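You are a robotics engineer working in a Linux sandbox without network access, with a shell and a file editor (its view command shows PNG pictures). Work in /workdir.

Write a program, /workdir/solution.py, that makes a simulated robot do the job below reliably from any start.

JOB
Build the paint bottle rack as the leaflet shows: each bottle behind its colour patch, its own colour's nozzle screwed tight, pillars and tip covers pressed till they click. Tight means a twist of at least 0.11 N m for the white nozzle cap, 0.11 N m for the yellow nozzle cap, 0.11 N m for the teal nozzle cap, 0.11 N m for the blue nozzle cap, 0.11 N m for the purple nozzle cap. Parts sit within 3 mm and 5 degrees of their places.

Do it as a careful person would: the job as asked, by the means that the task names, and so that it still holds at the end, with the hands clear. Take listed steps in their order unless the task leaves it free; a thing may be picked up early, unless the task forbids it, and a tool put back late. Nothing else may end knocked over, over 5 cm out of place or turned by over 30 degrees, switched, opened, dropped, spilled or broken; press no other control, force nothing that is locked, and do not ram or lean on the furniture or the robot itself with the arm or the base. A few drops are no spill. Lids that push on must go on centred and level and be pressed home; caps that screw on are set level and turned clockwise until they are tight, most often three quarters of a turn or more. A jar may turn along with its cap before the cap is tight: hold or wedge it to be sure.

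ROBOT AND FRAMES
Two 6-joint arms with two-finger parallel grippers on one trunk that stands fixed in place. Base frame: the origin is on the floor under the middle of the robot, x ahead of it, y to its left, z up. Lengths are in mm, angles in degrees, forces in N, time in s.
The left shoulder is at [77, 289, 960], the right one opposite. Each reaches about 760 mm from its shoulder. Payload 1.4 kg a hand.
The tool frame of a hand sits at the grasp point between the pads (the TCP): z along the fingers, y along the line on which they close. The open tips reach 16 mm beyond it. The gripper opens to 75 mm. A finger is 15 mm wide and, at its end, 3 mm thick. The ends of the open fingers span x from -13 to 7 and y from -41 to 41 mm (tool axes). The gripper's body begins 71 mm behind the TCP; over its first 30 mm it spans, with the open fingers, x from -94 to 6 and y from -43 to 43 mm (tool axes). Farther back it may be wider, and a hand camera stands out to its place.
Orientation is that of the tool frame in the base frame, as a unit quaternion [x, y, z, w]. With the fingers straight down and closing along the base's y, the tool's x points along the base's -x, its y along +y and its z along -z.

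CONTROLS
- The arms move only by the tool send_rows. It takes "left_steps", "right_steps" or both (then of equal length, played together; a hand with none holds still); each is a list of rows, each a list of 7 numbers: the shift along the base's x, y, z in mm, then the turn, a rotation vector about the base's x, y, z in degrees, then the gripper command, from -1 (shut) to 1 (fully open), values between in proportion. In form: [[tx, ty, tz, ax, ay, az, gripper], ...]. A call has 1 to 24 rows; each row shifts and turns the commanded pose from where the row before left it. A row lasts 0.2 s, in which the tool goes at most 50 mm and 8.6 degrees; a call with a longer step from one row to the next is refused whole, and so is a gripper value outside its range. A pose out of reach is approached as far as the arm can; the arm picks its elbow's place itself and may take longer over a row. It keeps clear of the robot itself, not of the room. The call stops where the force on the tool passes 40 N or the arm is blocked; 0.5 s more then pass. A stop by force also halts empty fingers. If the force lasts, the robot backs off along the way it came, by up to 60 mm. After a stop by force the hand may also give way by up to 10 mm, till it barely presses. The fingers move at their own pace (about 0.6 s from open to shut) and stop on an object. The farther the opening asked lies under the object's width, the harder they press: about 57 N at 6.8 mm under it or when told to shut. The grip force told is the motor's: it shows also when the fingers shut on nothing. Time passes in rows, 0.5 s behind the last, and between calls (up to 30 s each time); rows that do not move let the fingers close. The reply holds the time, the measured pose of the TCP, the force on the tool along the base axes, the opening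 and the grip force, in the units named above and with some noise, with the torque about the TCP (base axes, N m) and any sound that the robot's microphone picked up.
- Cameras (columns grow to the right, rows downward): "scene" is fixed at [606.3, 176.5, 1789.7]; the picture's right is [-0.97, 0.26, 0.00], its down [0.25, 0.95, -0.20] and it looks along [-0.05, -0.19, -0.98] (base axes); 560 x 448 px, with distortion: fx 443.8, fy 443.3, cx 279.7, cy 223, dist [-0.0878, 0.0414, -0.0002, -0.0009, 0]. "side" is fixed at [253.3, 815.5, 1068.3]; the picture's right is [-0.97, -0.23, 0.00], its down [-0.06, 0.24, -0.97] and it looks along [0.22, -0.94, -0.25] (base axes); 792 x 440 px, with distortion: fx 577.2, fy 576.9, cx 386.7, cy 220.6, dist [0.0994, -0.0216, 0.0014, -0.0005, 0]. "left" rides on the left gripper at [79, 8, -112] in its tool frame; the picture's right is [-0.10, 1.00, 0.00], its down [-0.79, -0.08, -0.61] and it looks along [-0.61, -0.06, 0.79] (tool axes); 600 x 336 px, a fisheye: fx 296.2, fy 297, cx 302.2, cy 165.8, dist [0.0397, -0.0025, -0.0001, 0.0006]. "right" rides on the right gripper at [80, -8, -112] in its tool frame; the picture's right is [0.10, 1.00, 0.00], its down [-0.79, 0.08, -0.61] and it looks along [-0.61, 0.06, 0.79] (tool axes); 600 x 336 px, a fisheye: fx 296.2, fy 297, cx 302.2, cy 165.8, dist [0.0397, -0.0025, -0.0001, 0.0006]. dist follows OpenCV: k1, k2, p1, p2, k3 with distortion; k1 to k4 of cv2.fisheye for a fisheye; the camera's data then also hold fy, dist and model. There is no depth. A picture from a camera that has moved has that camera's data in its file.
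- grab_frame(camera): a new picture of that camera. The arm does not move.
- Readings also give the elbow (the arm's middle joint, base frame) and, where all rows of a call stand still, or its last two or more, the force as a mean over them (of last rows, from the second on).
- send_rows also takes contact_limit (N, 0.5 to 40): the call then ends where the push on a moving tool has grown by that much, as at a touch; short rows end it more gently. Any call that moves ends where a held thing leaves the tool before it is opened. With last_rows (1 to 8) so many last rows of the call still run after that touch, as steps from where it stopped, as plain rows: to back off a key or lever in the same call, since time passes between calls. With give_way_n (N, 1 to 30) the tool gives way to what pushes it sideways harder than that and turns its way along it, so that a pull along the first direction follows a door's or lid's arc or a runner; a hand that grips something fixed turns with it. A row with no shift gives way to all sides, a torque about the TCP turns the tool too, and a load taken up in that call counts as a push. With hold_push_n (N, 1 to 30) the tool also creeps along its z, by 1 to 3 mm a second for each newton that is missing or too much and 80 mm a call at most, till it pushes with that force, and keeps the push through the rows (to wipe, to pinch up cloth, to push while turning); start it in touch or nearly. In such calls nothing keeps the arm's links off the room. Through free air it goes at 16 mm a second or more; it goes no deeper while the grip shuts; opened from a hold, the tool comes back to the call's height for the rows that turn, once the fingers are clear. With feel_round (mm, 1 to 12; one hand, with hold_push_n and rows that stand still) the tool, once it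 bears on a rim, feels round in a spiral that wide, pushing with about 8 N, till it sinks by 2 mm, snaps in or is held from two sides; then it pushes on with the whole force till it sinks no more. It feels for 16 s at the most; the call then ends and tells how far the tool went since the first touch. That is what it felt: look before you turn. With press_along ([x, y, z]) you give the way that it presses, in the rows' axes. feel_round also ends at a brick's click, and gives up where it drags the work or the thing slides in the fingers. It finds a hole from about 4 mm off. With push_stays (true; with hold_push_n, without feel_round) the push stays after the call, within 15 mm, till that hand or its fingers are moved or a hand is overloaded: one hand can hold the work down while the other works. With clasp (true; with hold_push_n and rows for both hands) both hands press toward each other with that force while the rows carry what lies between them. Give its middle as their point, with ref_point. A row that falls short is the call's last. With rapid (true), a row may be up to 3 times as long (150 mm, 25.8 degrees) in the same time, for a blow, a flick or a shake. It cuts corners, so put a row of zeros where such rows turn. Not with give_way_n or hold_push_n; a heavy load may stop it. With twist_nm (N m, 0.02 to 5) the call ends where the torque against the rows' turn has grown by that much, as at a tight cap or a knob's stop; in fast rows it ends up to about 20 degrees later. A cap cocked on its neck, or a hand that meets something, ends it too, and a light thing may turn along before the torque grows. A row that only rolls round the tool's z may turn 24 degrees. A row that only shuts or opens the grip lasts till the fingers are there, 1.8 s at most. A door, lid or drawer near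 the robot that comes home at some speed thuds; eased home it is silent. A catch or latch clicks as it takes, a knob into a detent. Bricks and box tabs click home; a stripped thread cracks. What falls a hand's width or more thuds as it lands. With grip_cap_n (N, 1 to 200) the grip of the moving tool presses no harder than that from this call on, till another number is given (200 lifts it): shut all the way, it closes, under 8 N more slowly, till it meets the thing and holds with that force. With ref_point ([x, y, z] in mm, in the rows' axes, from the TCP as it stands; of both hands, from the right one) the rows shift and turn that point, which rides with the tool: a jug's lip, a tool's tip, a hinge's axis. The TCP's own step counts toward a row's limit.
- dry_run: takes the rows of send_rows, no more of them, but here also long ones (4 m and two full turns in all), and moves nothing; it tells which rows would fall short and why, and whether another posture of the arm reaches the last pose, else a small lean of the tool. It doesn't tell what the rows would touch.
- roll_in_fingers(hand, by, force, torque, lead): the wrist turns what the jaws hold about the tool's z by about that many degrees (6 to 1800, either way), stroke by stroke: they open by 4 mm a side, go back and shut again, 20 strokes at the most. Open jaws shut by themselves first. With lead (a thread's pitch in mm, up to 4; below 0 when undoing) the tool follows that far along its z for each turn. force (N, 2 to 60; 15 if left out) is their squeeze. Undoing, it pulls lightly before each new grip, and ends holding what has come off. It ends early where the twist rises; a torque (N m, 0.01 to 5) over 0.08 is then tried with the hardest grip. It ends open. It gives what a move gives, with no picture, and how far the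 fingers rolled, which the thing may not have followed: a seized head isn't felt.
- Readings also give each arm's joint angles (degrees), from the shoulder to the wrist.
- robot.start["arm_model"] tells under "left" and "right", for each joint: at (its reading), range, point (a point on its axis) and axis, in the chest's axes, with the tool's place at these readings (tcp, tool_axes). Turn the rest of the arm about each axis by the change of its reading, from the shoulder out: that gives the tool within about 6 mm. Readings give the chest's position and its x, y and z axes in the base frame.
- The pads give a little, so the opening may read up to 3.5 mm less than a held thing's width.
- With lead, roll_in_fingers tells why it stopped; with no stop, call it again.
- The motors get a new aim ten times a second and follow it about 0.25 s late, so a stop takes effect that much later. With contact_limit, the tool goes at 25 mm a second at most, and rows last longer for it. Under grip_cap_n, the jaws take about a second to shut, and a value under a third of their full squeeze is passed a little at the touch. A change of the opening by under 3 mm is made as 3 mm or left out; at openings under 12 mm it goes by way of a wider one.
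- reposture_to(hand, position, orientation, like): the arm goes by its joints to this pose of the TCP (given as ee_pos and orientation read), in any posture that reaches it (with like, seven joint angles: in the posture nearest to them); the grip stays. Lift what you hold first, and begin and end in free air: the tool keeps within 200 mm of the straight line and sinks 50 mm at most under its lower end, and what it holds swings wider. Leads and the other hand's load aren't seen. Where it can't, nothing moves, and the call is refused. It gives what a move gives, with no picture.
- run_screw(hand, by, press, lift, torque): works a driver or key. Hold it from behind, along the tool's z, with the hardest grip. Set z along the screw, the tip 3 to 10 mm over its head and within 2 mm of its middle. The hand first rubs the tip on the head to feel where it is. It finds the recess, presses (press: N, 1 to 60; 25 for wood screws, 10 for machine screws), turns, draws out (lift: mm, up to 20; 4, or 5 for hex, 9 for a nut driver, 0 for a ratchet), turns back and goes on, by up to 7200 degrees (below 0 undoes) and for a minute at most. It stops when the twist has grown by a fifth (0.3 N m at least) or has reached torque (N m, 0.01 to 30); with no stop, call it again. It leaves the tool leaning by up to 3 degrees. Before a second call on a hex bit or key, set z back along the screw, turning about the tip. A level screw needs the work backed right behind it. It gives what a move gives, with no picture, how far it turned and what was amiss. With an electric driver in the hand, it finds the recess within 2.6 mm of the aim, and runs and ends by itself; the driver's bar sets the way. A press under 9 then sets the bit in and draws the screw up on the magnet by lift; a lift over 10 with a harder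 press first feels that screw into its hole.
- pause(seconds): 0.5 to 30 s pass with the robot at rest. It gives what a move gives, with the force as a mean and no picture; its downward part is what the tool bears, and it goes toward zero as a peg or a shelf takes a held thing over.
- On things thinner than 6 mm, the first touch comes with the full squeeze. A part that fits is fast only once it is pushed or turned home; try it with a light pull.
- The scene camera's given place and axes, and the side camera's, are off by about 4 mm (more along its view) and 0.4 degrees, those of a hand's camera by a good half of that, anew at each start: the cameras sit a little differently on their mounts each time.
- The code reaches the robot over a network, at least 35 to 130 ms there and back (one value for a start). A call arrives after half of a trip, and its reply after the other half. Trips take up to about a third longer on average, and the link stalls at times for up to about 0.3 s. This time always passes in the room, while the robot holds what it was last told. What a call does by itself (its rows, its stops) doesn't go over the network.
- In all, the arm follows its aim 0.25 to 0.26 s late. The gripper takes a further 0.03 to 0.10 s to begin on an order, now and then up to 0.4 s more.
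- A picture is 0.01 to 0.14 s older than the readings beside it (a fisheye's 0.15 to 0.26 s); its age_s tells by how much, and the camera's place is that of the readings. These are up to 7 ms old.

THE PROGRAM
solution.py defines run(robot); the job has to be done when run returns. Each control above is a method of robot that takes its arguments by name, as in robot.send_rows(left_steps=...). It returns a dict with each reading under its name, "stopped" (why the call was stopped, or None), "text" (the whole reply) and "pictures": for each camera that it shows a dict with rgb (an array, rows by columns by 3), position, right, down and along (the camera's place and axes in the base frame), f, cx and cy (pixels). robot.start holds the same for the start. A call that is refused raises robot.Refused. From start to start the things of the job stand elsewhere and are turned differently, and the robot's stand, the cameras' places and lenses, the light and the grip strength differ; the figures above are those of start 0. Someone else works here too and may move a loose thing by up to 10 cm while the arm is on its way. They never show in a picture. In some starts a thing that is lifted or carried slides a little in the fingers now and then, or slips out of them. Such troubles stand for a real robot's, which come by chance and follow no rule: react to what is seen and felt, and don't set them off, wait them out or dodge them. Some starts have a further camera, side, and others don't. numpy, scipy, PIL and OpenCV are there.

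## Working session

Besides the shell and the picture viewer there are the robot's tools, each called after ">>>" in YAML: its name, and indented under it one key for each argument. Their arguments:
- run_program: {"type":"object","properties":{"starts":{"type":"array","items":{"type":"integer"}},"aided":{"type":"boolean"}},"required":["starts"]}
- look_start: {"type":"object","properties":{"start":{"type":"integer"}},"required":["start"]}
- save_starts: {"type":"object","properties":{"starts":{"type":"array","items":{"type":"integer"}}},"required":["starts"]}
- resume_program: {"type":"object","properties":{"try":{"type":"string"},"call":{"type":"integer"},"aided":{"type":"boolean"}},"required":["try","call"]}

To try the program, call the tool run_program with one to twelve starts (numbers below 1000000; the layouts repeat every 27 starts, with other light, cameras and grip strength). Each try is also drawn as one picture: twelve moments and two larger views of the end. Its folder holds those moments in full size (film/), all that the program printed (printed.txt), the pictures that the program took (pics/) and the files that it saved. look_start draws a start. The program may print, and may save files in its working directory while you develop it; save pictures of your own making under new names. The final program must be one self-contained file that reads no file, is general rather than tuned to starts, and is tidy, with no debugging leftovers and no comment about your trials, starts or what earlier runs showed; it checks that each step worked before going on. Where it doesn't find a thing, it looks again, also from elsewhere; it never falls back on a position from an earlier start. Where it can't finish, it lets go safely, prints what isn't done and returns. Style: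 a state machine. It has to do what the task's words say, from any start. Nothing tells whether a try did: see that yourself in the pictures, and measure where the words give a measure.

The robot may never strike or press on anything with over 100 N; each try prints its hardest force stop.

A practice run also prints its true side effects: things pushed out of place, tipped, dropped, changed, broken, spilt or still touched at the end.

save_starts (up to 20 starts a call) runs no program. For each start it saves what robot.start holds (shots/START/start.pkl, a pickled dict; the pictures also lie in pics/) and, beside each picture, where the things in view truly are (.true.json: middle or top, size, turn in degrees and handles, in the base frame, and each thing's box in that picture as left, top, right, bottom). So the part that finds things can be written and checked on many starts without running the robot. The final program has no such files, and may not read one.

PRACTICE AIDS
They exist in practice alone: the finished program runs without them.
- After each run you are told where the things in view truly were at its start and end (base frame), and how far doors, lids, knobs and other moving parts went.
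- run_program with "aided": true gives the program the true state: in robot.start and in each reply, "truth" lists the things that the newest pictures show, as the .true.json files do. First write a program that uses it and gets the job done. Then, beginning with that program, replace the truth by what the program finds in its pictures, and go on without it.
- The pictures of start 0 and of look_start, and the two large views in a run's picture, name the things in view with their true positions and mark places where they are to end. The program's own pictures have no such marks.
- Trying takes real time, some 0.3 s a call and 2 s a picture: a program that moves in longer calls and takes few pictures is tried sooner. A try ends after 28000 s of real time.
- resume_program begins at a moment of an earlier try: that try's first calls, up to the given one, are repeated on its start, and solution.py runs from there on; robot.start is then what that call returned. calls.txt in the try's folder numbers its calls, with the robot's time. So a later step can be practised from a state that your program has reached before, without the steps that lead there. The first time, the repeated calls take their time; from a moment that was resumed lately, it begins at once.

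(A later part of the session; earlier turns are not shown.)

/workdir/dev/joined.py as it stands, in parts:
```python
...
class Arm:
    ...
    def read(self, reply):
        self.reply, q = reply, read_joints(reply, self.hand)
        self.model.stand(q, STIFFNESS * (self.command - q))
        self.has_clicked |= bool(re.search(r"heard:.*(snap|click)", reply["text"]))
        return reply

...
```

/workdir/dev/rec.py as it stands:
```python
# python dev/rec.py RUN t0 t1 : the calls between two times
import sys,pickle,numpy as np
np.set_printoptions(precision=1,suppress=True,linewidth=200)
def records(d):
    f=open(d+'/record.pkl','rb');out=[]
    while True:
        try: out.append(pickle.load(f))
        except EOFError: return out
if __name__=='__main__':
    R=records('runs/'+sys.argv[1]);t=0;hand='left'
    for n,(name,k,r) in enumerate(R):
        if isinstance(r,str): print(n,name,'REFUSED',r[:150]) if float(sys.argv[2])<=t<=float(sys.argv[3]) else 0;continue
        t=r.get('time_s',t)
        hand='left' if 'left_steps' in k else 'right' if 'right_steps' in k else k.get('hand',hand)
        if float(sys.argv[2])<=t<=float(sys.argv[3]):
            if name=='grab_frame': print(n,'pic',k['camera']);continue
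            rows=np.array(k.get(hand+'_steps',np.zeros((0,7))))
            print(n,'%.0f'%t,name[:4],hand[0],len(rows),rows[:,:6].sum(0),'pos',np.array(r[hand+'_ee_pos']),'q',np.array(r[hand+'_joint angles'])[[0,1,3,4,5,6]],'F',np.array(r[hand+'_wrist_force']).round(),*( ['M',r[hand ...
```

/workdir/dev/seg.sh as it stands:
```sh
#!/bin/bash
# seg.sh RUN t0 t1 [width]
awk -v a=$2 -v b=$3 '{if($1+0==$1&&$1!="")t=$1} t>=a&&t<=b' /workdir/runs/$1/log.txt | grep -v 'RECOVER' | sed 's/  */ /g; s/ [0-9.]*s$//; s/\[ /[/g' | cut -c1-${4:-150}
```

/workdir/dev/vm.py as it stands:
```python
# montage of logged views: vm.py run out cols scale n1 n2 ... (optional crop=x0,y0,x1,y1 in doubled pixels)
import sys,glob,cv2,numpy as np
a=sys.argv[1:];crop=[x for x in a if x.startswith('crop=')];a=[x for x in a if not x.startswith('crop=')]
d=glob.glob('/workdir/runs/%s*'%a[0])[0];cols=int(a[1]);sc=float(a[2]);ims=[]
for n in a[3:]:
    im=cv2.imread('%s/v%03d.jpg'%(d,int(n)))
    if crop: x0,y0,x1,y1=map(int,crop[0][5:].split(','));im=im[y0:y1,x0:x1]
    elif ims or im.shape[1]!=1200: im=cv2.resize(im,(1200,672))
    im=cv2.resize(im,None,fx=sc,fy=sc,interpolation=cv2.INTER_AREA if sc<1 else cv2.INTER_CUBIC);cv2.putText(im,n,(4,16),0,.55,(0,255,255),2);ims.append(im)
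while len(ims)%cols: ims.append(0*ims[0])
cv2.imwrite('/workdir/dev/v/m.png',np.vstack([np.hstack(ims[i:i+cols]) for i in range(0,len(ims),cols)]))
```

```bash
cd /workdir; cat > dev/i2.py <<'EOF'
import sys,glob,re
import numpy as np
rows={}
for d in sorted(glob.glob('runs/%s*'%sys.argv[1])):
    L=open(d+'/log.txt').read().splitlines();cur=None
    for i,l in enumerate(L):
        w=l.split()
        if len(w)>1 and w[1]=='FIT': name=' '.join(w[2:w.index('cpu')]);cur=[d.split('start')[1],w[0],name[0] if ' ' in name else ''];rows.setdefault(name.split()[-1],[]).append(cur);first=False
        elif cur is not None and len(w)>1:
            if w[1]=='press' and w[2]=='3': first=True
            elif w[1]=='see_load' and first: first=False;cur.append(re.sub(r'\s+',' ',l[l.index('['):]).replace('[ ','['))
            elif w[1] in('CHECK','RECOVER'): cur.append('ok' if w[1]=='CHECK' else 'FAIL');cur=None
for k,v in rows.items():
    print(k)
    for c in v: print('  ',' '.join(c))
EOF
python dev/i2.py 031
```

```text
pillar
   27 142  [0. -0.2 6.1] ok
   27 239  [-0.1 0.4 9.9] [-0.3 0.3 10. ] [2.8 1.2 11.4] [-2.3 -0.7 11.5] [-1.4 2.3 11.4] [0.7 -2.2 11.5] [4.2 1.8 11.4] [-6.1 -2.1 11.6] FAIL
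   27 402  [-0.2 0.3 10.4] [-1.2 -0.3 11.5] [0.2 0.4 6.1] ok
   27 477  [-0.2 0.2 6.5] ok
   27 561  [-0.4 0.1 6.8] ok
   31 141  [-0.1 -0.3 4.7] ok
   31 178  [-0.4 0.2 4.9] ok
   31 259  [-0.1 -0.9 4.4] ok
   31 336  [-0.4 0.3 5.5] ok
   33 147  [-0.3 0.2 3.3] ok
   33 210  [-0.1 -0.2 5. ] ok
   33 305  [-0.2 0.4 5.6] ok
   33 386  [-0.4 -0. 6.7] ok
   36 142  [-0.4 -0.2 5. ] ok
   36 269  [0. 0.1 8.1] ok
   36 437  [-0. 0.1 5.5] ok
   36 576  [-0.2 0.5 3.6] ok
   39 138  [-0.6 -0.9 5.3] ok
   39 216  [-0.5 0.1 4.5] ok
   39 313  [-0.4 0. 5. ] ok
   41 144  [1.2 -0.2 11.2] [-0.4 -0. 6.4] FAIL
   50 139  [-0.6 0.2 4.1] ok
   50 189  [-0.4 -0.4 5.3] ok
   50 228  [-0.4 -0. 4. ] ok
   53 145  [-0.7 0.1 2.6] ok
   53 264  [-0.3 0.3 5.1] ok
   53 534  [-0.4 0.5 5.4] ok
   53 679  [-0.1 -0.3 10.5] FAIL
   53 750  [-0.2 0.2 1.8] ok
deck
   27 603  [-0.5 1.1 -0.6] ok
   33 435  [-0.6 -0.7 4.6] ok
   36 610  [-0.5 1. -0.5] ok
   53 783  [-0.5 1.1 1.2] ok
bottle
   27 642 w [-3.3 1.6 44.1] ok
   27 697 y [-1.6 1. 46.2] [-1.9 1.1 46.2] [0.8 2.5 17.7] ok
   27 759 t [-0.4 2.8 25.9] ok
   27 810 b FAIL
   27 850 b [-1. -1.4 41.7] ok
   27 902 p FAIL
   27 945 p [4.8 -0.6 44.4] ok
   33 479 w [-1.2 0.1 41.5] ok
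   33 531 y [-1.4 2. 33. ] ok
   33 574 t [-0.1 2.2 36.8] ok
   33 637 b [1.5 0.6 47.9] [0.6 0.8 49.4] [2.9 2.4 29.7] ok
   33 775 p [-0.1 -0.1 36.7] ok
   36 650 w [-1. 0.4 43.6] ok
   36 694 y [1.8 -0.1 37.2] ok
   36 732 t [-1.6 0.4 46.3] [-0.9 2.3 42.3] ok
   36 803 b [-0.7 0.5 45.5] [-0.9 2.5 35.5] ok
   36 884 p [-0.6 1.4 49.1] [-0.5 0.4 49.5] [2.3 1.1 49.2] [1.3 -0.1 49.4] [2.1 0.4 49.3] [2.3 -2.6 49.2] [7.7 0.8 39.4] [-0.1 -0.3 49.7] FAIL
   36 1104 p [6.4 2.1 41.4] [0.5 0.2 49. ] [5.2 2.5 27.4] [-0.2 0.6 49.2] [3.1 -0.7 49.2] [-1.9 -0.7 46. ] [2.7 2.7 28.4] ok
   53 822 w [-3.1 1.3 36.3] FAIL
   53 880 w [-1.1 0.2 44.4] ok
   53 920 y [-2. 0.5 30.6] ok
   53 981 t [-1. 1. 39.5] ok
   53 1022 b [-3.8 3.4 46.2] [1.5 2.9 30.3] ok
   53 1079 p [-1.8 2.3 34.4] ok
cap
   27 996 w [-0.1 1.6 11.1] [1.6 3.4 10.9] [3.9 5. 10.4] [-0.9 0.2 10.6] [1.3 4.2 10.2] [5.9 4. 11.4] [2. 2.6 10. ] [-2.3 -0.9 10.4] FAIL
   27 1223 b [-0.1 -0.2 0.7] ok
   27 1454 p [-0.7 -0.2 0.8] ok
   27 1676 w [-2.5 1.3 1.3] ok
   27 1971 t [-0.7 0.6 1. ] ok
   27 2197 y [-0.4 0.1 1.2] ok
   33 980 w [-1.1 1. 0.3] ok
   33 1178 y [-0.4 -1.5 11.8] [-0.5 -1.5 11.8] [-1.3 -4.4 11.2] [-0. -0.1 11.3] [1.7 -1.3 11.5] [-2. -0.3 11.4] [-2. -4.1 11.4] [1.6 2.5 11.4] FAIL
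   33 1348 y [-0.5 -0.4 0.8] ok
   33 1506 t [1.4 -0. 10.3] [0.9 -0.3 10.5] [0.8 1.4 2.5] ok
   33 1781 b [0.6 2. 1.3] ok
   33 1936 p [1.4 0.5 1.4] ok
   36 1330 w [0.8 1.8 2.3] ok
   36 1578 b [3.2 -1.2 1.8] ok
   36 1824 p [-1.6 1.1 10.2] [-1.5 0.9 1.7] ok
   36 2034 t [-1. 0.2 1.2] ok
   36 2242 y [-0.9 -2.9 9.7] [-0.5 -2.9 9.8] [-0.8 -0.7 0.8] ok
   53 1128 w [-0.5 -2.2 1.8] FAIL
   53 1415 t [1.6 -0.9 1.6] ok
   53 1659 y [-1.1 0.7 1.2] ok
   53 1832 b [0.1 -0.1 1.8] ok
   53 2025 p [-0.4 -0.3 1.2] ok
cover
   27 2456 w [-2. -0.1 1.1] ok
   27 2509 y [-2.2 -3.1 1.8] ok
   27 2552 t [-2.6 -1.8 1.1] ok
   27 2596 b [1.2 -3.4 2. ] FAIL
   27 2662 b [1.5 -2.8 1.9] ok
   27 2729 p [1.7 -2.3 1.5] ok
   33 2093 w [-1.2 -1.4 0.8] ok
   33 2135 t [-2.8 -2.9 11.8] [-1.3 -0.7 1.5] ok
   33 2194 b [0.1 0.6 0.6] ok
   33 2248 p [0.5 -0.2 1.1] ok
   36 2420 w [0.3 -0.2 12.1] [0.6 -0.4 12. ] [1.5 2.5 1.7] FAIL
   36 2543 w [0.9 4.6 1.8] ok
   36 2590 y [-2.3 2.1 1.8] ok
   36 2644 t [0.1 -0.3 8.7] FAIL
   36 2718 b [-0.8 -0.8 1.2] ok
   36 2781 p [2.5 -1.6 9.4] [2.3 -1.7 8.8] FAIL
   53 2181 y [-0.7 0.2 1.4] ok
   53 2227 t [-0.8 0. 7.6] FAIL
   53 2296 t [3.7 -1.4 -0.5] FAIL
```

```bash
cd /workdir; dev/seg.sh 031_start27 960 1060 | grep -v 'line_up'; echo; dev/seg.sh 031_start33 1140 1215 | grep -v 'line_up'
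```

```text
 963 #155 seen 7 pbot:L53/76 [7.5 -0.2 1. ]
 963 see_load off [1.9 2.2 59. ]
 967 press 3 [-2.3 0.4 43.5] F[2. 1.5 2. ]
 967 #156 seen 10 pbot:L49/67 [7.9 -0.2 1.1] bbot:L62/83
 967 see_load off [4.8 -0.6 44.4]
 971 press 2 [3.5 0.1 8.1] F[0.8 0.3 0.9]
 973 press 4 [2.6 -0.1 2.4] F[1.2 -0.2 2.6]
 974 press 7 [2.9 -0.3 1.1] F[-1.7 -1. 6.7]
 976 set_opening 48 -> 48.4 0.0N
 978 CHECK purple bottle cpu 104 
 978 #157 seen 7 pbot:L48/63 [-1. -1.5 -0.3]
 978 sits True [-0.4 -0.4 -0.2] tilt 1.1
 978 CHOOSE purple bottle cpu 104 ck797
 978 #158 seen 15 bas:83/93 [0.3 0.1 0. ] dec:L47/90 tbot:L59/84 ybot:L55/87 wbot:L50/69 [-0.3 1. 0.4] wcap:104/121 [-0.1 -0.1 -0. ]
 978 plan_leg white cap right -102/-29 47/57 hold52 last=True cost 10 to [587. 150. 842.]
 978 TAKE white cap cpu 105 
 987 #159 seen 9 wcap:71/86 [-0.8 0.2 -0. ]
 992 lower [1.1 -0.4 -0.1 -0. -0.8 0.3]
 994 set_opening 0 -> 29.3 56.7N
 996 #160 seen 9 wcap:L45/59 [-0.8 -0.1 -3.6]
 996 FIT white cap cpu 105 
 1006 #161 seen 2 ybot:L24/45 wbot:? L35/54 wcap:L36/83 [-3.5 -2.9 2.7]
 1006 see_load off [-2.9 2. 30.7]
 1008 #162 seen 2 wbot:L40/55 [-2.1 0.5 -1.7] wcap:L41/83 [-3.7 -3.4 2.3]
 1008 see_load off [-0.3 1.9 18.2]
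 1014 #163 seen 3 tbot:L12/21 wbot:L39/55 [-1.4 0.3 -0.1] wcap:L67/97 [-2. -1.6 0.1]
 1014 see_load off [0.5 0.8 17.3]
 1017 press 3 [0.1 0.4 11.1] F[0.6 0.6 5.7]
 1017 #164 seen 5 tbot:L17/25 ybot:L45/62 wbot:L31/39 [-0.4 -0.2 0.8] pil:L10/13 wcap:L47/80 [-2.6 -2.2 0.4]
 1017 see_load off [-0.1 1.6 11.1]
 1020 #165 seen 3 ybot:L41/60 wbot:41/56 [0.1 0.1 0.1] wcap:45/61 [0. 0. 0.]
 1020 see_load off [-1.7 3.2 11.7]
 1023 #166 seen 4 tbot:L7/24 ybot:L38/57 wbot:L40/56 [-0.7 -0.4 0.1] wcap:L24/57 [0.9 0.5 2.3]
 1023 see_load off [0.1 1.2 13.7]
 1026 press 3 [2.4 3.3 11.5] F[3.7 4.3 5.8]
 1026 #167 seen 4 tbot:L6/19 wbot:L31/38 [0.1 -0.2 1.1] wcap:L65/97 [-1.9 -1.9 -0. ]
 1026 see_load off [1.6 3.4 10.9]
 1029 #168 seen 4 tbot:L21/27 ybot:L45/62 wbot:L33/45 [-0.4 -0.1 -0.5] wcap:L28/71 [-4.8 -4.1 3.4]
 1029 see_load off [0.7 1.6 11.3]
 1032 #169 seen 4 ybot:L39/55 wbot:42/55 [0.2 0.3 -0. ] wcap:L34/72 [2.1 1.9 -18.4]
 1032 see_load off [2.4 2.2 14.1]
 1036 press 3 [4.2 4.6 11.9] F[4.3 4.3 5.7]
 1036 #170 seen 4 tbot:L10/20 ybot:L41/58 wbot:L29/38 [0.4 -0.8 1.3] wcap:L13/60 [-0.7 0.7 -11.3]
 1036 see_load off [3.9 5. 10.4]
 1039 #171 seen 4 tbot:L16/23 ybot:L41/57 wbot:L42/54 [-0.2 -0.7 -0.8] wcap:L50/61 [2.5 2.6 0.2]
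 1039 see_load off [6.2 4.9 12.6]
 1044 #172 seen 5 tbot:L20/35 ybot:L37/51 wbot:L42/55 [0.7 0.9 -0.1] wcap:L41/59 [2.7 2.5 0.5]
 1044 see_load off [0.6 -0.1 16.8]
 1054 #173 seen 4 tbot:L22/36 wbot:L31/38 [0.3 -0.7 0.7] pil:L10/15 wcap:L43/59 [2.8 2.7 0.6]
 1054 see_load off [-1.7 -2. 12.4]
 1056 #174 seen 5 tbot:L23/33 ybot:L45/61 wbot:L30/46 [-0.1 0.1 0.2] wcap:L32/55 [-0.5 -0.6 1.9]
 1056 see_load off [-1.9 -1.5 13. ]
 1059 press 3 [3.5 3.1 11.6] F[5.8 4.7 5.2]
 1059 #175 seen 4 tbot:L18/26 ybot:L46/61 wbot:L30/37 [0.4 0.7 1.4] wcap:L46/58 [2.9 2.9 0.8]
 1059 see_load off [-0.9 0.2 10.6]

 1142 #156 seen 7 bas:37/42 [0.6 -0.7 0.4] dec:L24/33 ybot:L27/29 [1.2 0.6 0.2] wbot:L13/29 ycap:66/68 [-0. -0.1 0.1] wcap:L44/87
 1148 lower [1.2 3.5 -1.2 1. -0.4 -0. ]
 1151 set_opening 40 -> 39.8 0.0N
 1153 #157 seen 8 bas:37/42 [-0.1 -0.2 0.1] dec:L20/33 tbot:L17/17 ybot:40/41 [0.6 0.4 -0.3] ycap:99/106 [-2.5 2.4 0. ] wcap:L61/85
 1153 CHOOSE yellow cap cpu 168 ck800
 1153 #158 seen 15 bas:282/287 [-0.2 0.2 0. ] tbot:L93/115 ybot:L53/84 [0.4 -0.8 -0.1] wbot:L21/21
 1153 plan_leg yellow cap left 59/-29 -31/60 hold52 last=True cost 9 to [541. 32. 841.]
 1153 TAKE yellow cap cpu 168 
 1166 #159 seen 7 bas:80/81 [-0.4 0.7 -1.1] dec:L29/42 tbot:L11/22 ybot:L50/64 [-1.2 -0.4 0.9] ycap:68/86 [-0.5 0.5 0.1] wcap:L33/47
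 1175 lower [1.9 -0. -0.2 -1. 0.8 0. ]
 1176 set_opening 0 -> 29.3 58.9N
 1178 #160 seen 8 bas:78/81 [-0.3 -0.2 -0.1] dec:L33/47 tbot:L20/34 ybot:L51/66 [-0.7 -0.3 0.9] pil:L14/19 ycap:L43/57 [0.2 0.6 -3.6]
 1178 FIT yellow cap cpu 169 
 1187 #161 seen 11 bas:19/19 [0.4 0.6 -0.1] ybot:L54/75 [-0.4 0.2 0.8] ycap:L52/56 [5.5 -3. 0.9] wcap:L53/85
 1187 see_load off [-4.4 -2. 28. ]
 1195 #162 seen 11 bas:47/48 [-0.5 -0.4 -0.1] ybot:L66/81 [-0.4 -0.4 0.5] ycap:53/56 [-0. -0. 0.]
 1195 see_load off [-0.1 -1.3 16. ]
 1198 press 3 [-1. -3.8 13. ] F[0.6 0.3 7.4]
 1198 #163 seen 11 bas:49/51 [0.8 0.1 0.3] pbot:L65/82 bbot:L63/81 ybot:58/72 [0.1 -0.1 0.8] ycap:46/56 [-0.1 0.1 -0. ] wcap:L63/84
 1198 see_load off [-0.4 -1.5 11.8]
 1201 #164 seen 11 bas:51/51 [-0.4 -0.1 -0.2] dec:L32/42 ybot:L55/69 [-0.9 -0. -0.9] ycap:44/56 [0.1 -0.1 -0. ]
 1201 see_load off [0.8 0.9 12.8]
 1206 #165 seen 11 bas:51/53 [-0.3 -0. -0.2] ybot:64/81 [0.3 -0.1 0.4] ycap:52/56 [-0. 0. 0.] wcap:L51/84
 1206 see_load off [-0.6 -1.5 14.4]
 1209 press 3 [-1.5 -3.3 12.4] F[-0.1 -0.3 6. ]
 1209 #166 seen 11 bas:47/48 [0.3 0.1 0.1] ybot:56/68 [0.2 0. 0.5] ycap:46/56 [-0.1 0. -0. ] wcap:L63/84
 1209 see_load off [-0.5 -1.5 11.8]
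 1212 #167 seen 11 bas:46/47 [0.2 0.2 0. ] ybot:L68/81 [-0.2 0.2 -0. ] ycap:53/56 [-0. -0. 0.] wcap:L65/85
 1212 see_load off [-0.6 -0.5 17.5]
```

```bash
cd /workdir; python dev/vm.py 031_start27 3 1.1 crop=400,60,800,400 160 161 164 165 167 175; cp dev/v/m.png dev/v/m1.png;  python dev/vm.py 031_start33 3 1.1 crop=400,60,800,400 160 161 162 163 165 166
```

```text
(no output)
```

View /workdir/dev/v/m1.png

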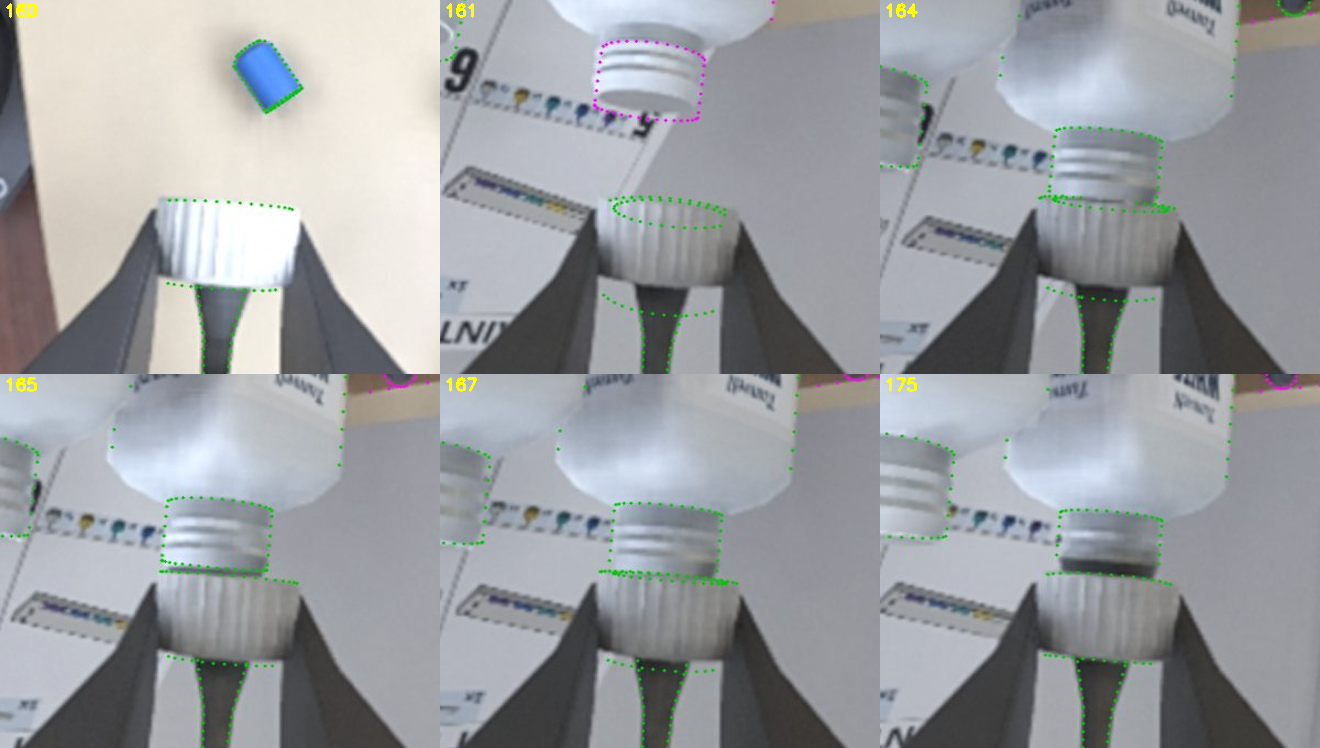

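View /workdir/dev/v/m.png

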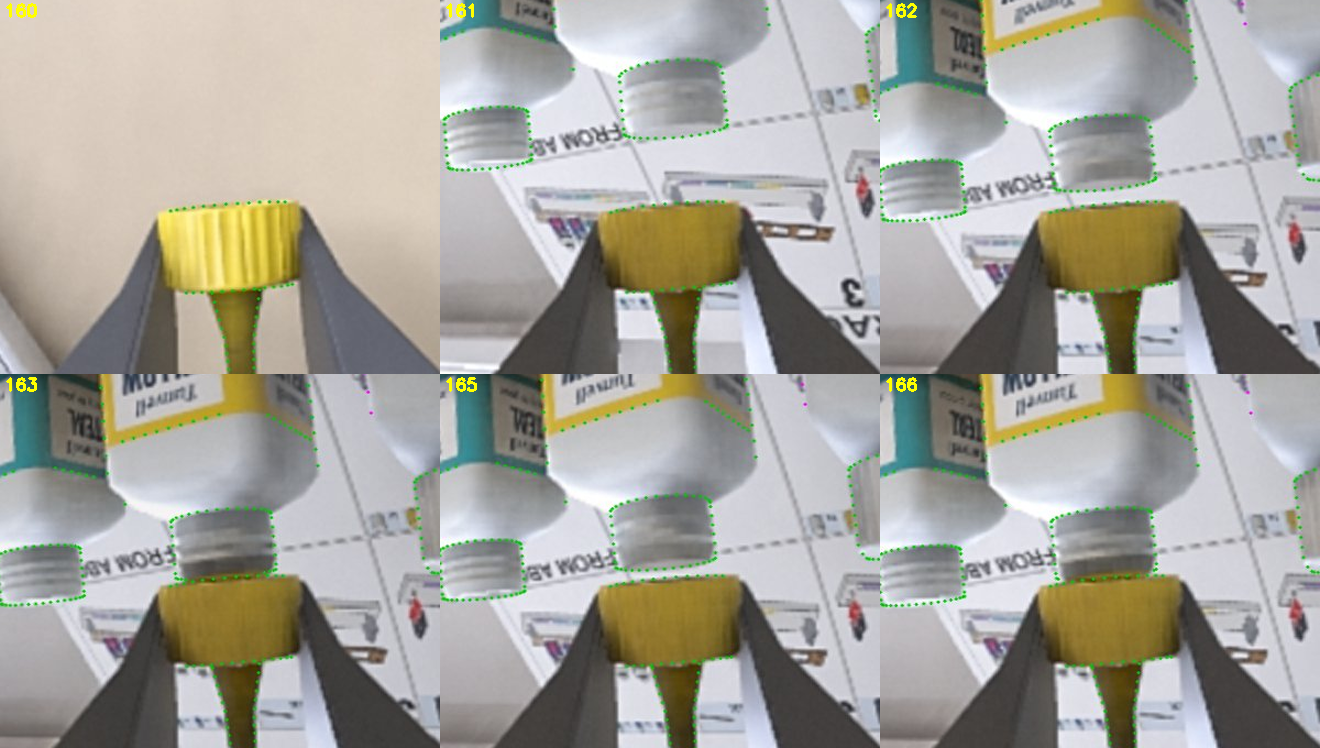

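```bash
cd /workdir; ls runs/031_start33/pics | sed -n '315,324p'; cat > dev/vp.py <<'EOF'
# raw pictures by view number: vp.py run cols scale x0,y0,x1,y1 n1 n2 ...
import sys,glob,cv2,numpy as np
a=sys.argv[1:];d=glob.glob('/workdir/runs/%s*'%a[0])[0];cols=int(a[1]);sc=float(a[2]);x0,y0,x1,y1=map(int,a[3].split(','));ims=[]
F=sorted(glob.glob(d+'/pics/*.png'));F=[f for f in F if not f.split('/')[-1].startswith('000_')]
for n in a[4:]:
    im=cv2.imread(F[int(n)-1])[y0:y1,x0:x1];im=cv2.resize((255*(im/255.)**.75).astype(np.uint8),None,fx=sc,fy=sc,interpolation=cv2.INTER_CUBIC);cv2.putText(im,n,(4,16),0,.55,(0,0,255),2);ims.append(im)
while len(ims)%cols: ims.append(0*ims[0])
cv2.imwrite('/workdir/dev/v/m.png',np.vstack([np.hstack(ims[i:i+cols]) for i in range(0,len(ims),cols)]))
EOF
python dev/vp.py 031_start33 3 4.4 255,100,355,200 160 161 162 163 165 166
```

```text
1671_right.json
1671_right.png
1678_right.json
1678_right.png
1679_scene.json
1679_scene.png
1680_scene.json
1680_scene.png
1681_scene.json
1681_scene.png
```

View /workdir/dev/v/m.png

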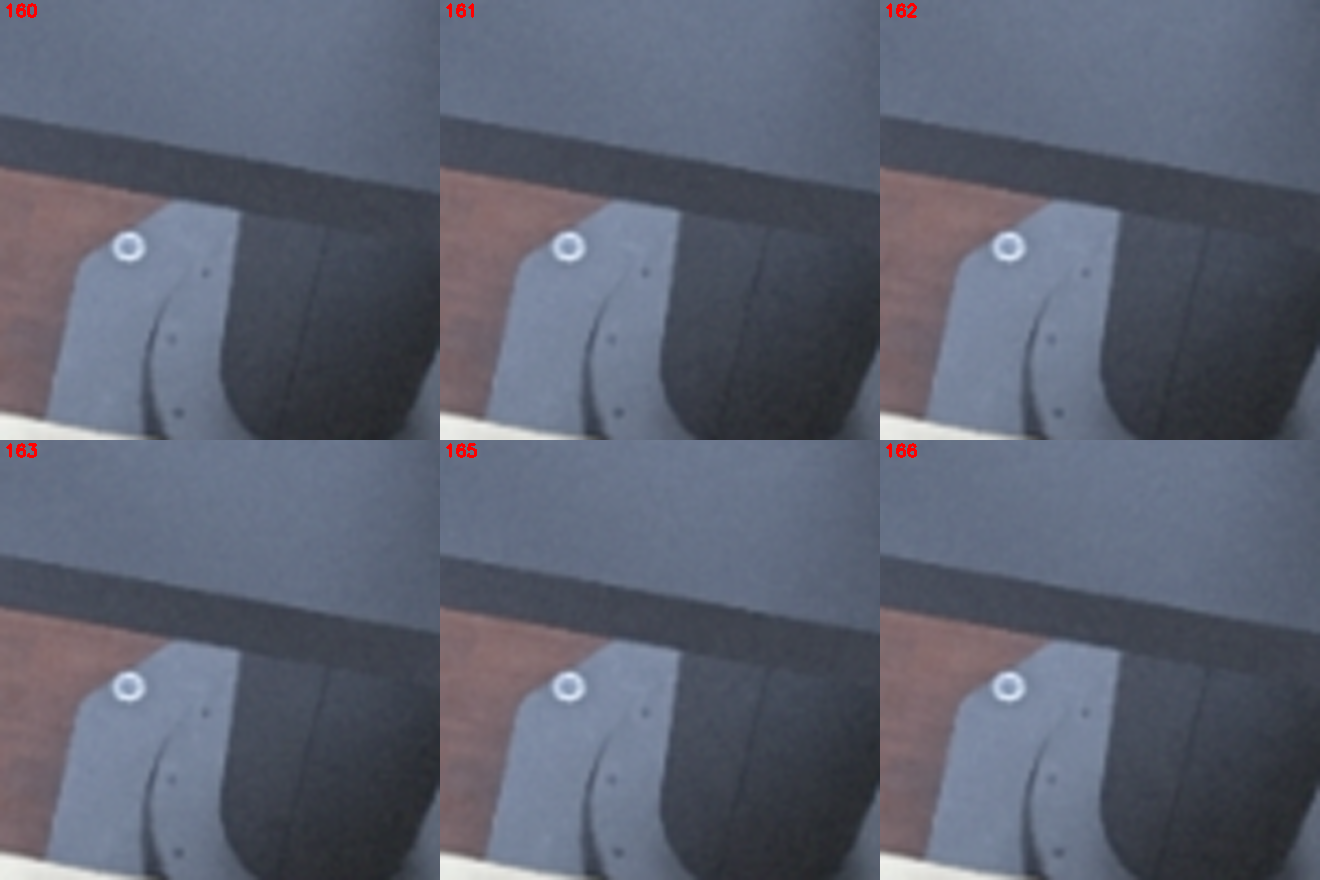

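```bash
cd /workdir; sed -i "s#^F=sorted(glob.glob(d+'/pics/\*.png'));#F=sorted(glob.glob(d+'/pics/*.png'),key=lambda f:int(f.split('/')[-1].split('_')[0]));#" dev/vp.py; ls runs/031_start33/pics/*.png | wc -l; ls runs/031_start33/v*.jpg | wc -l; ls runs/031_start33/pics | sort -n | head -12;  python dev/vp.py 031_start33 3 4.4 255,100,355,200 160 161 162 163 165 166
```

```text
330
326
000_left.json
000_left.png
000_right.json
000_right.png
000_scene.json
000_scene.png
000_side.json
000_side.png
008_right.json
008_right.png
012_right.json
012_right.png
```

View /workdir/dev/v/m.png

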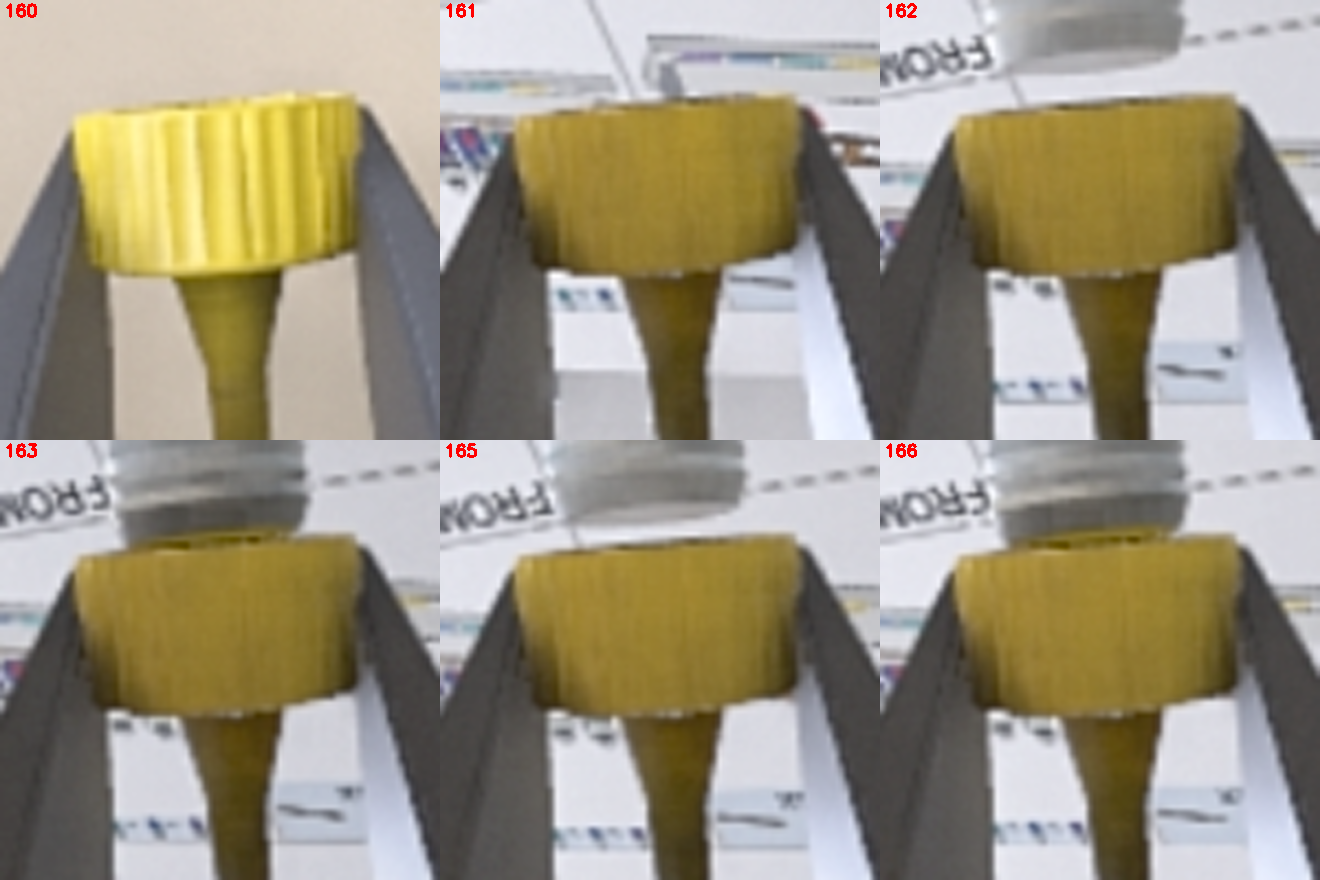

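```bash
cd /workdir; cp -r dev/src dev/old/src_031; for r in 27 36 53; do echo "=== $r"; grep -n -B9 '^take: the fingers\|^take: stopped' runs/031_start$r/log.txt | grep -v 'CHOOSE\|TROUBLE' | sed 's/^[0-9]*[-:]//; s/  */ /g; s/ [0-9.]*s$//; s/\[ /[/g' | cut -c1-170; done
```

```text
=== 27
 1805 #259 seen 15 bas:200/202 [0.7 0.8 0. ] dec:L58/111 tbot:L73/87 ybot:L65/85 [-0. 0.5 0.2] ycap:67/84 [0. -0. -0.]
 1805 plan_leg yellow cap right 12/56 59/56 hold272 last=False cost 49 to [421. 303. 735.]
 1805 plan_leg teal cap right 21/45 30/45 hold197 last=False cost 34 to [455. 204. 735.]
 1805 TAKE teal cap cpu 258 
 1841 #260 seen 8 dec:L11/20 pcap:L26/44 tcap:96/113 [0.2 -0.2 -0.1]
 1845 line_up [-3.9 -0. -9.7 -0.3 1. 0.4]
 1848 lower [-1.2 1. -0.5 -0.2 0.2 0.5]
 1852 set_opening 0 -> 0.0 7.0N
take: the fingers did not close on the teal cap
-
 2346 #311 seen 12 bas:166/167 [0.1 -0. 0. ] tcap:L51/73 wcov:41/41 [-0. -0.1 -0. ]
 2346 plan_leg white cover right 0/45 59/45 hold72 last=False cost 22 to [455. 225. 720.]
 2346 TAKE white cover cpu 344 
 2358 #312 seen 3 wcov:40/42 [-0.6 1.4 -0.1]
 2369 line_up [-4. 0.6 -6.5 -0.5 -1.2 0.7]
 2375 lower [-17.4 5.3 2.7 0.2 -0.8 1.9]
 2376 set_opening 0 -> 0.0 43.3N
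take: the fingers did not close on the white cover
=== 36
 1450 #212 seen 18 bas:151/151 [-0.2 0.3 0. ] ybot:58/70 [0.3 -0.2 -0.1] ycap:76/86 [-0.1 -0.5 -0. ] wcap:L23/31
 1450 plan_leg yellow cap right -1/-15 29/74 hold56 last=True cost 12 to [586. 139. 841.]
 1450 TAKE yellow cap cpu 209 
 1460 #213 seen 11 bas:131/131 [-1. 0.1 -0.6] tbot:L42/48 ybot:21/23 [0.3 -0.2 0.1] ycap:95/119 [0.1 -0.5 -0. ]
 1471 line_up [-34.8 -7.5 -1.1 -1.1 3.7 0.1]
 1471 lower [-34.8 -7.5 -1.1 -1.1 3.7 0.1]
 1472 set_opening 0 -> 5.3 52.3N
take: the fingers did not close on the yellow cap
=== 53
 1297 plan_leg yellow cap right 0/51 75/51 hold102 last=False cost 29 to [410. -111. 735.]
 1297 plan_leg teal cap right 56/22 90/22 hold66 last=False cost 22 to [410. 69. 735.]
 1297 TAKE teal cap cpu 317 
 1325 resync right
 1326 #170 seen 12 bas:L72/90 [6.8 -0.4 0.4] dec:L19/27 pbot:L55/69 bbot:L15/31 pil:L21/37 pcap:L67/85 tcap:L98/104 [10. -4.4 0. ] pcov:L55/62 ycov:L42/42 wcov:L26/41
 1330 line_up [-5.6 0.4 -13.1 0.2 0.9 -0. ]
 1337 read ['stopped in row 2 (right hand): the force on the tool passed its limit at 40 N (the readings are from after the stop); the commanded pose is now the measured 
 1338 resync right
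take: stopped in row 2 (right hand): the force on the tool passed its limit at 40 N (the readings are from after the stop); the commanded pose is now the measured one
```

```bash
cd /workdir; python dev/rec.py 031_start27 2357 2377 | cut -c1-170; echo; python dev/rec.py 031_start36 1459 1480| cut -c1-190; echo; python dev/rec.py 031_start53 1297 1345| cut -c1-190; python - <<'EOF'
import sys;sys.path.insert(0,'dev');from rec import *
import glob
for d in sorted(glob.glob('runs/031*')):
    for n,(name,k,r) in enumerate(records(d)):
        for l in r['text'].splitlines():
            if 'out of reach' in l and 'start31' not in d: print(d[-2:],n,r['time_s'],l[:200])
EOF
```

```text
1662 2358 paus r 0 [0. 0. 0. 0. 0. 0.] pos [ 634.3 -319.6  778.8] q [-1.8 52.2 85.4 -2.  90.8  1.5] F [-7. -0.  2.] 
1663 pic right
1664 2359 send r 3 [ -9.2  -1.6 -40.6  -0.7   1.3   0.6] pos [ 634.  -321.2  745.9] q [-2.  56.6 85.4 -6.2 90.8  1.4] F [-2.  0.  2.] 
1665 2360 send r 2 [13.1 -0.6 15.4  0.9 -2.7 -0.7] pos [ 637.8 -321.3  748.7] q [-2.1 56.6 85.3 -7.1 90.5  1.5] F [-6.  1.  2.] 
1666 2361 send r 2 [ 0.3 -0.5  0.4  0.2 -0.  -0.1] pos [ 639.1 -321.5  749.7] q [-2.1 56.6 85.1 -7.1 90.5  1.5] F [-6.  1.  2.] 
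1667 2362 send r 2 [-1.8  0.4 -1.2  0.2  0.7  0.1] pos [ 640.4 -321.2  751. ] q [-2.1 56.6 84.9 -7.1 90.3  1.5] F [-7.  0.  2.] 
1668 2363 send r 2 [-2.5 -0.4 -1.3 -0.1  0.9 -0.1] pos [ 640.8 -321.1  751.3] q [-2.1 56.6 84.8 -7.1 90.3  1.5] F [-8.  0.  2.] 
1669 2364 send r 2 [-0.7  0.5 -0.5  0.1  0.3  0.1] pos [ 641.9 -320.7  752.8] q [-2.1 56.7 84.3 -6.5 90.1  1.6] F [-8.  1.  2.] 
1670 2365 send r 2 [ 0.8 -0.5  1.3 -0.   0.2 -0.1] pos [ 642.3 -320.8  753.6] q [-2.1 56.7 84.1 -6.2 90.   1.6] F [-8.  1.  2.] 
1671 2366 send r 2 [0.2 0.3 0.7 0.1 0.1 0.1] pos [ 642.6 -320.7  754.1] q [-2.1 56.7 83.9 -6.  90.1  1.6] F [-8.  0.  2.] 
1672 2367 send r 2 [0.1 0.7 0.4 0.1 0.1 0.1] pos [ 642.6 -320.7  754.1] q [-2.1 56.7 83.8 -6.  90.1  1.6] F [-6.  0.  1.] 
1673 2368 send r 2 [-0.6  0.5 -0.4  0.1  0.2  0.1] pos [ 642.9 -320.   755.8] q [-2.1 56.7 83.  -4.6 90.   1.6] F [-8.  1.  2.] 
1674 2369 send r 2 [ -5.5  -0.9 -15.3  -0.3   2.1  -0.3] pos [ 638.  -319.4  743.8] q [-2.  57.9 82.8 -4.  90.1  1.7] F [-9. -0.  2.] 
1675 2370 send r 3 [ 0.  -2.7 -8.3 -0.8  0.1 -0.8] pos [ 634.5 -320.1  734.3] q [-2.1 59.  82.4 -3.6 90.2  1.8] F [-8.  0.  4.] 
1676 2372 send r 3 [ 9.3 -1.2 23.  -0.1 -2.2 -0.2] pos [ 642.6 -321.4  742.6] q [-2.1 58.9 81.  -3.4 90.7  1.8] F [-2. -0. -0.] 
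1677 2373 send r 3 [ -4.3  -0.8 -23.3  -0.3   2.   -0.3] pos [ 643.4 -323.1  734.8] q [-2.1 60.3 80.  -3.3 91.1  1.9] F [-8. -0.  2.] 
1678 2374 send r 2 [12.5 -2.2 22.4 -0.3 -2.6 -0.4] pos [ 650.3 -324.   742.5] q [-2.1 60.2 78.9 -3.3 91.5  1.9] F [-5.  0. -2.] 
1679 2375 send r 3 [ -5.2  -0.4 -23.7  -0.2   2.   -0.2] pos [ 651.4 -324.6  734.9] q [-2.1 61.6 77.9 -3.3 91.6  2. ] F [-9.  1.  4.] 
1680 2376 send r 1 [0. 0. 0. 0. 0. 0.] pos [ 653.4 -325.   736.5] q [-2.1 61.6 77.6 -3.4 91.7  2. ] F [-8.  1.  2.] 
1681 2377 send r 1 [10.1 -1.3 11.8 -0.2 -1.8 -0.3] pos [ 662.7 -326.9  746.6] q [-2.1 61.6 75.8 -3.  92.1  2. ] F [-8.  1.  2.] 

1100 1460 paus r 0 [0. 0. 0. 0. 0. 0.] pos [ 465.3 -174.9  784.6] q [14.8 68.5 45.7 77.4 88.  14.9] F [-12.  -3.   1.] 
1101 pic right
1102 1462 send r 3 [ -1.9  -4.2 -39.   -1.   -0.1   1. ] pos [ 466.8 -174.4  753.4] q [14.9 71.7 46.5 73.3 88.2 14.9] F [-2. -1.  2.] 
1103 1462 send r 2 [15.3  2.8 11.2  1.4 -2.8 -0.5] pos [ 480.4 -171.3  758.6] q [14.8 71.9 43.9 72.8 88.1 14.9] F [ 3. -1.  1.] 
1104 1463 send r 2 [-9.8 -3.1 -9.  -0.8  3.4 -0.1] pos [ 468.3 -175.4  747.3] q [14.7 74.5 42.6 75.3 88.1 14.8] F [-11.  -3.   2.] 
1105 1464 send r 2 [ 5.3  3.3  5.2  1.2 -0.9 -0.2] pos [ 474.8 -173.7  752.1] q [14.7 74.4 41.1 75.5 87.9 14.8] F [-5. -1.  1.] 
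1106 1465 send r 2 [ 0.5 -0.2  7.3  0.   0.2 -0.1] pos [ 476.9 -172.7  761.4] q [14.6 74.2 39.4 77.3 87.6 14.8] F [-11.  -3.   2.] 
1107 1466 send r 2 [ -5.7  -3.5 -12.7  -1.    2.    0.1] pos [ 470.1 -174.4  748. ] q [14.6 76.9 37.9 78.4 87.7 14.8] F [-12.  -3.   2.] 
1108 1467 send r 2 [ 3.7  1.   7.6  0.1 -0.7  0.1] pos [ 474.  -173.4  755.8] q [14.6 77.  35.6 80.  87.7 14.8] F [-11.  -3.   2.] 
1109 1468 send r 2 [-3.6 -0.9 -7.7 -0.4  1.5 -0. ] pos [ 475.9 -172.9  743.1] q [14.6 80.2 32.1 80.6 87.6 14.8] F [-11.  -3.   2.] 
1110 1469 send r 2 [ 4.6  3.  15.7 -0.6 -1.6  0.9] pos [ 483.9 -170.2  749.4] q [14.8 80.  30.3 80.6 88.  14.8] F [ 4.  2. -2.] 
1111 1470 send r 2 [-0.9 -0.5  0.8 -0.3  0.4  0. ] pos [ 498.4 -166.8  756.2] q [14.9 79.6 28.4 79.4 88.3 14.8] F [-14.  -3.  -0.] 
1112 1471 send r 2 [-7.   0.8 -8.6  0.   2.  -0. ] pos [ 495.7 -166.6  742.8] q [14.9 81.6 27.8 79.  88.2 14.8] F [-13.  -4.   0.] 
1113 1472 send r 1 [0. 0. 0. 0. 0. 0.] pos [ 497.2 -166.5  743.7] q [14.9 81.6 27.5 79.  88.2 14.8] F [-13.  -4.   0.] 
1114 1473 send r 2 [37.9  6.5 -5.8  2.4 -8.5 -0.5] pos [ 528.4 -160.5  748. ] q [14.7 82.7 22.5 75.6 88.2 14.7] F [-21.  -6.   4.] 
1115 1475 send r 1 [0. 0. 0. 0. 0. 0.] pos [ 513.  -164.3  731.1] q [14.7 85.6 21.2 77.9 88.3 14.8] F [-26.  -7.   2.] 
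1116 1476 send r 7 [-16.9  -6.6  14.3  -1.3   4.8  -0.2] pos [ 511.5 -165.3  729.8] q [14.6 84.8 23.3 77.  88.3 14.8] F [ 7.  2. -2.] stopped in row 5 (right hand): the force on the to
1117 1477 repo r 0 [0. 0. 0. 0. 0. 0.] pos [ 517.9 -163.5  737.2] q [14.6 83.4 24.  75.9 88.2 14.8] F [-6. -2.  1.] 
1118 1478 send r 5 [-10.1  -4.   22.3  -0.5   2.6  -0. ] pos [ 516.5 -164.3  738.8] q [14.6 83.9 22.7 77.2 88.2 14.7] F [ 5.  2. -3.] 
1119 1479 repo r 0 [0. 0. 0. 0. 0. 0.] pos [ 522.  -162.6  740.5] q [14.6 83.  23.7 75.5 88.3 14.8] F [-21.  -6.   2.] 
1120 pic scene

864 1297 send l 5 [ 0.6  1.4 33.8  0.2 -1.2 -0.3] pos [535.7 190.6 879.9] q [ 13.7  21.8 116.5 -10.3  92.5   1.1] F [-0.  1. -4.] 
865 pic left
866 pic scene
867 1318 send l 15 [-287.9  225.3  134.2   -4.2   36.1   37.3] pos [ 251.7  413.4 1023.5] q [-29.5 -14.  106.2  72.9  90.4  -4. ] F [ 1. -2. -2.] 
868 1319 paus l 0 [0. 0. 0. 0. 0. 0.] pos [ 251.2  413.  1023.5] q [-29.5 -14.  106.1  73.1  90.3  -4. ] F [ 1. -2. -3.] 
869 1320 paus l 0 [0. 0. 0. 0. 0. 0.] pos [ 251.2  413.1 1023.6] q [-29.5 -14.  106.1  73.1  90.3  -4. ] F [ 0. -1. -3.] 
870 1324 send r 16 [ 373.8  137.5 -244.2   -0.9   -5.2   82.1] pos [ 630.9 -283.1  797.4] q [ -0.3  66.2  44.8  48.5  71.4 -51.9] F [-12.   0.   1.] 
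871 1325 repo r 0 [0. 0. 0. 0. 0. 0.] pos [ 629.9 -283.5  795.9] q [ -0.4  66.6  44.4  49.1  71.4 -52. ] F [ 2.  0. -0.] 
872 1326 paus r 0 [0. 0. 0. 0. 0. 0.] pos [ 629.9 -283.6  796. ] q [ -0.4  66.6  44.4  49.1  71.4 -52. ] F [4. 0. 0.] 
873 pic right
874 1328 send r 3 [  4.4  -7.3 -38.6  -0.1   1.8   4. ] pos [ 644.  -289.8  771.8] q [ -0.9  74.8  33.5  52.3  71.  -56.2] F [-12.   1.   0.] 
875 1328 send r 2 [ 5.5  3.8 -5.3  0.3 -1.  -0.3] pos [ 638.9 -288.2  761.8] q [ -0.8  75.4  34.2  52.3  70.8 -56.5] F [-13.   1.   2.] 
876 1330 send r 2 [ 4.5  0.6 10.8 -0.2 -1.4  0.4] pos [ 646.6 -287.2  768.1] q [ -0.7  75.7  32.5  52.   70.7 -56.5] F [-6. -0.  0.] 
877 1330 send r 2 [-4.1  1.1  3.5  0.1  1.2  0.1] pos [ 642.5 -286.8  767.4] q [ -0.7  75.7  32.5  53.   70.6 -56.5] F [-6. -0. -0.] 
878 1332 send r 6 [ -7.3  -2.1 -24.2  -0.7   2.1  -0.2] pos [ 633.8 -287.6  746.9] q [ -0.8  77.9  32.4  53.5  70.7 -56.6] F [ 5. -0.  1.] 
879 1333 send r 3 [ 7.1 -1.  22.8 -0.1 -2.  -0. ] pos [ 626.7 -287.4  749.8] q [ -0.8  76.8  33.6  54.8  70.7 -56.6] F [-16.   1.  -1.] 
880 1335 send r 3 [-8.3  0.2 -0.4  0.   1.8 -0. ] pos [ 630.8 -287.8  757.2] q [ -0.8  76.7  32.3  55.2  70.7 -56.6] F [ 7.  0. -1.] 
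881 1336 send r 3 [ -7.9  -0.2 -24.6   0.    2.5  -0. ] pos [ 625.5 -288.5  747.2] q [ -0.9  76.7  34.4  54.2  70.8 -56.6] F [-32.   2.   3.] 
882 1337 send r 3 [ 6.7 -0.9 21.6 -0.1 -2.3 -0.1] pos [ 616.5 -288.2  736. ] q [ -0.8  78.   34.   55.6  70.8 -56.7] F [12. -0. -2.] stopped in row 2 (right hand): the force on the to
883 1338 repo r 0 [0. 0. 0. 0. 0. 0.] pos [ 629.2 -288.3  746.1] q [ -0.8  77.4  33.4  53.8  70.8 -56.7] F [ 1. -0.  2.] 
884 1339 send r 5 [17.3 -0.3 56.1 -0.  -4.4 -0.1] pos [ 603.4 -287.4  753.3] q [ -0.8  75.9  34.1  60.5  70.8 -56.7] F [ 0. -0. -1.] stopped in row 5 (right hand): the force on the to
885 1340 repo r 0 [0. 0. 0. 0. 0. 0.] pos [ 604.3 -287.8  747.9] q [ -0.8  76.7  33.6  60.1  70.9 -56.7] F [ 9.  0. -1.] 
886 1342 send r 5 [ 4.9 -0.6 39.7 -0.1 -1.3 -0.1] pos [ 587.  -288.7  770.6] q [ -0.9  73.3  35.1  65.3  70.9 -56.7] F [-39.   3.  -4.] 
887 1342 repo r 0 [0. 0. 0. 0. 0. 0.] pos [ 576.2 -288.4  753.3] q [ -0.9  75.4  35.1  66.2  71.  -56.7] F [12. -1. -2.] 
888 pic scene
36 1116 1476.2 right hand out of reach, approached as far as the arm can: row 4 (row 4: joint 4 at its end (1 is at the shoulder); short by 12.0 mm and 4.0 degrees)
36 1559 2196.5 right hand out of reach, approached as far as the arm can: row 1 (row 1: the arm is stretched; short by 11.0 mm and 1.0 degrees)
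```

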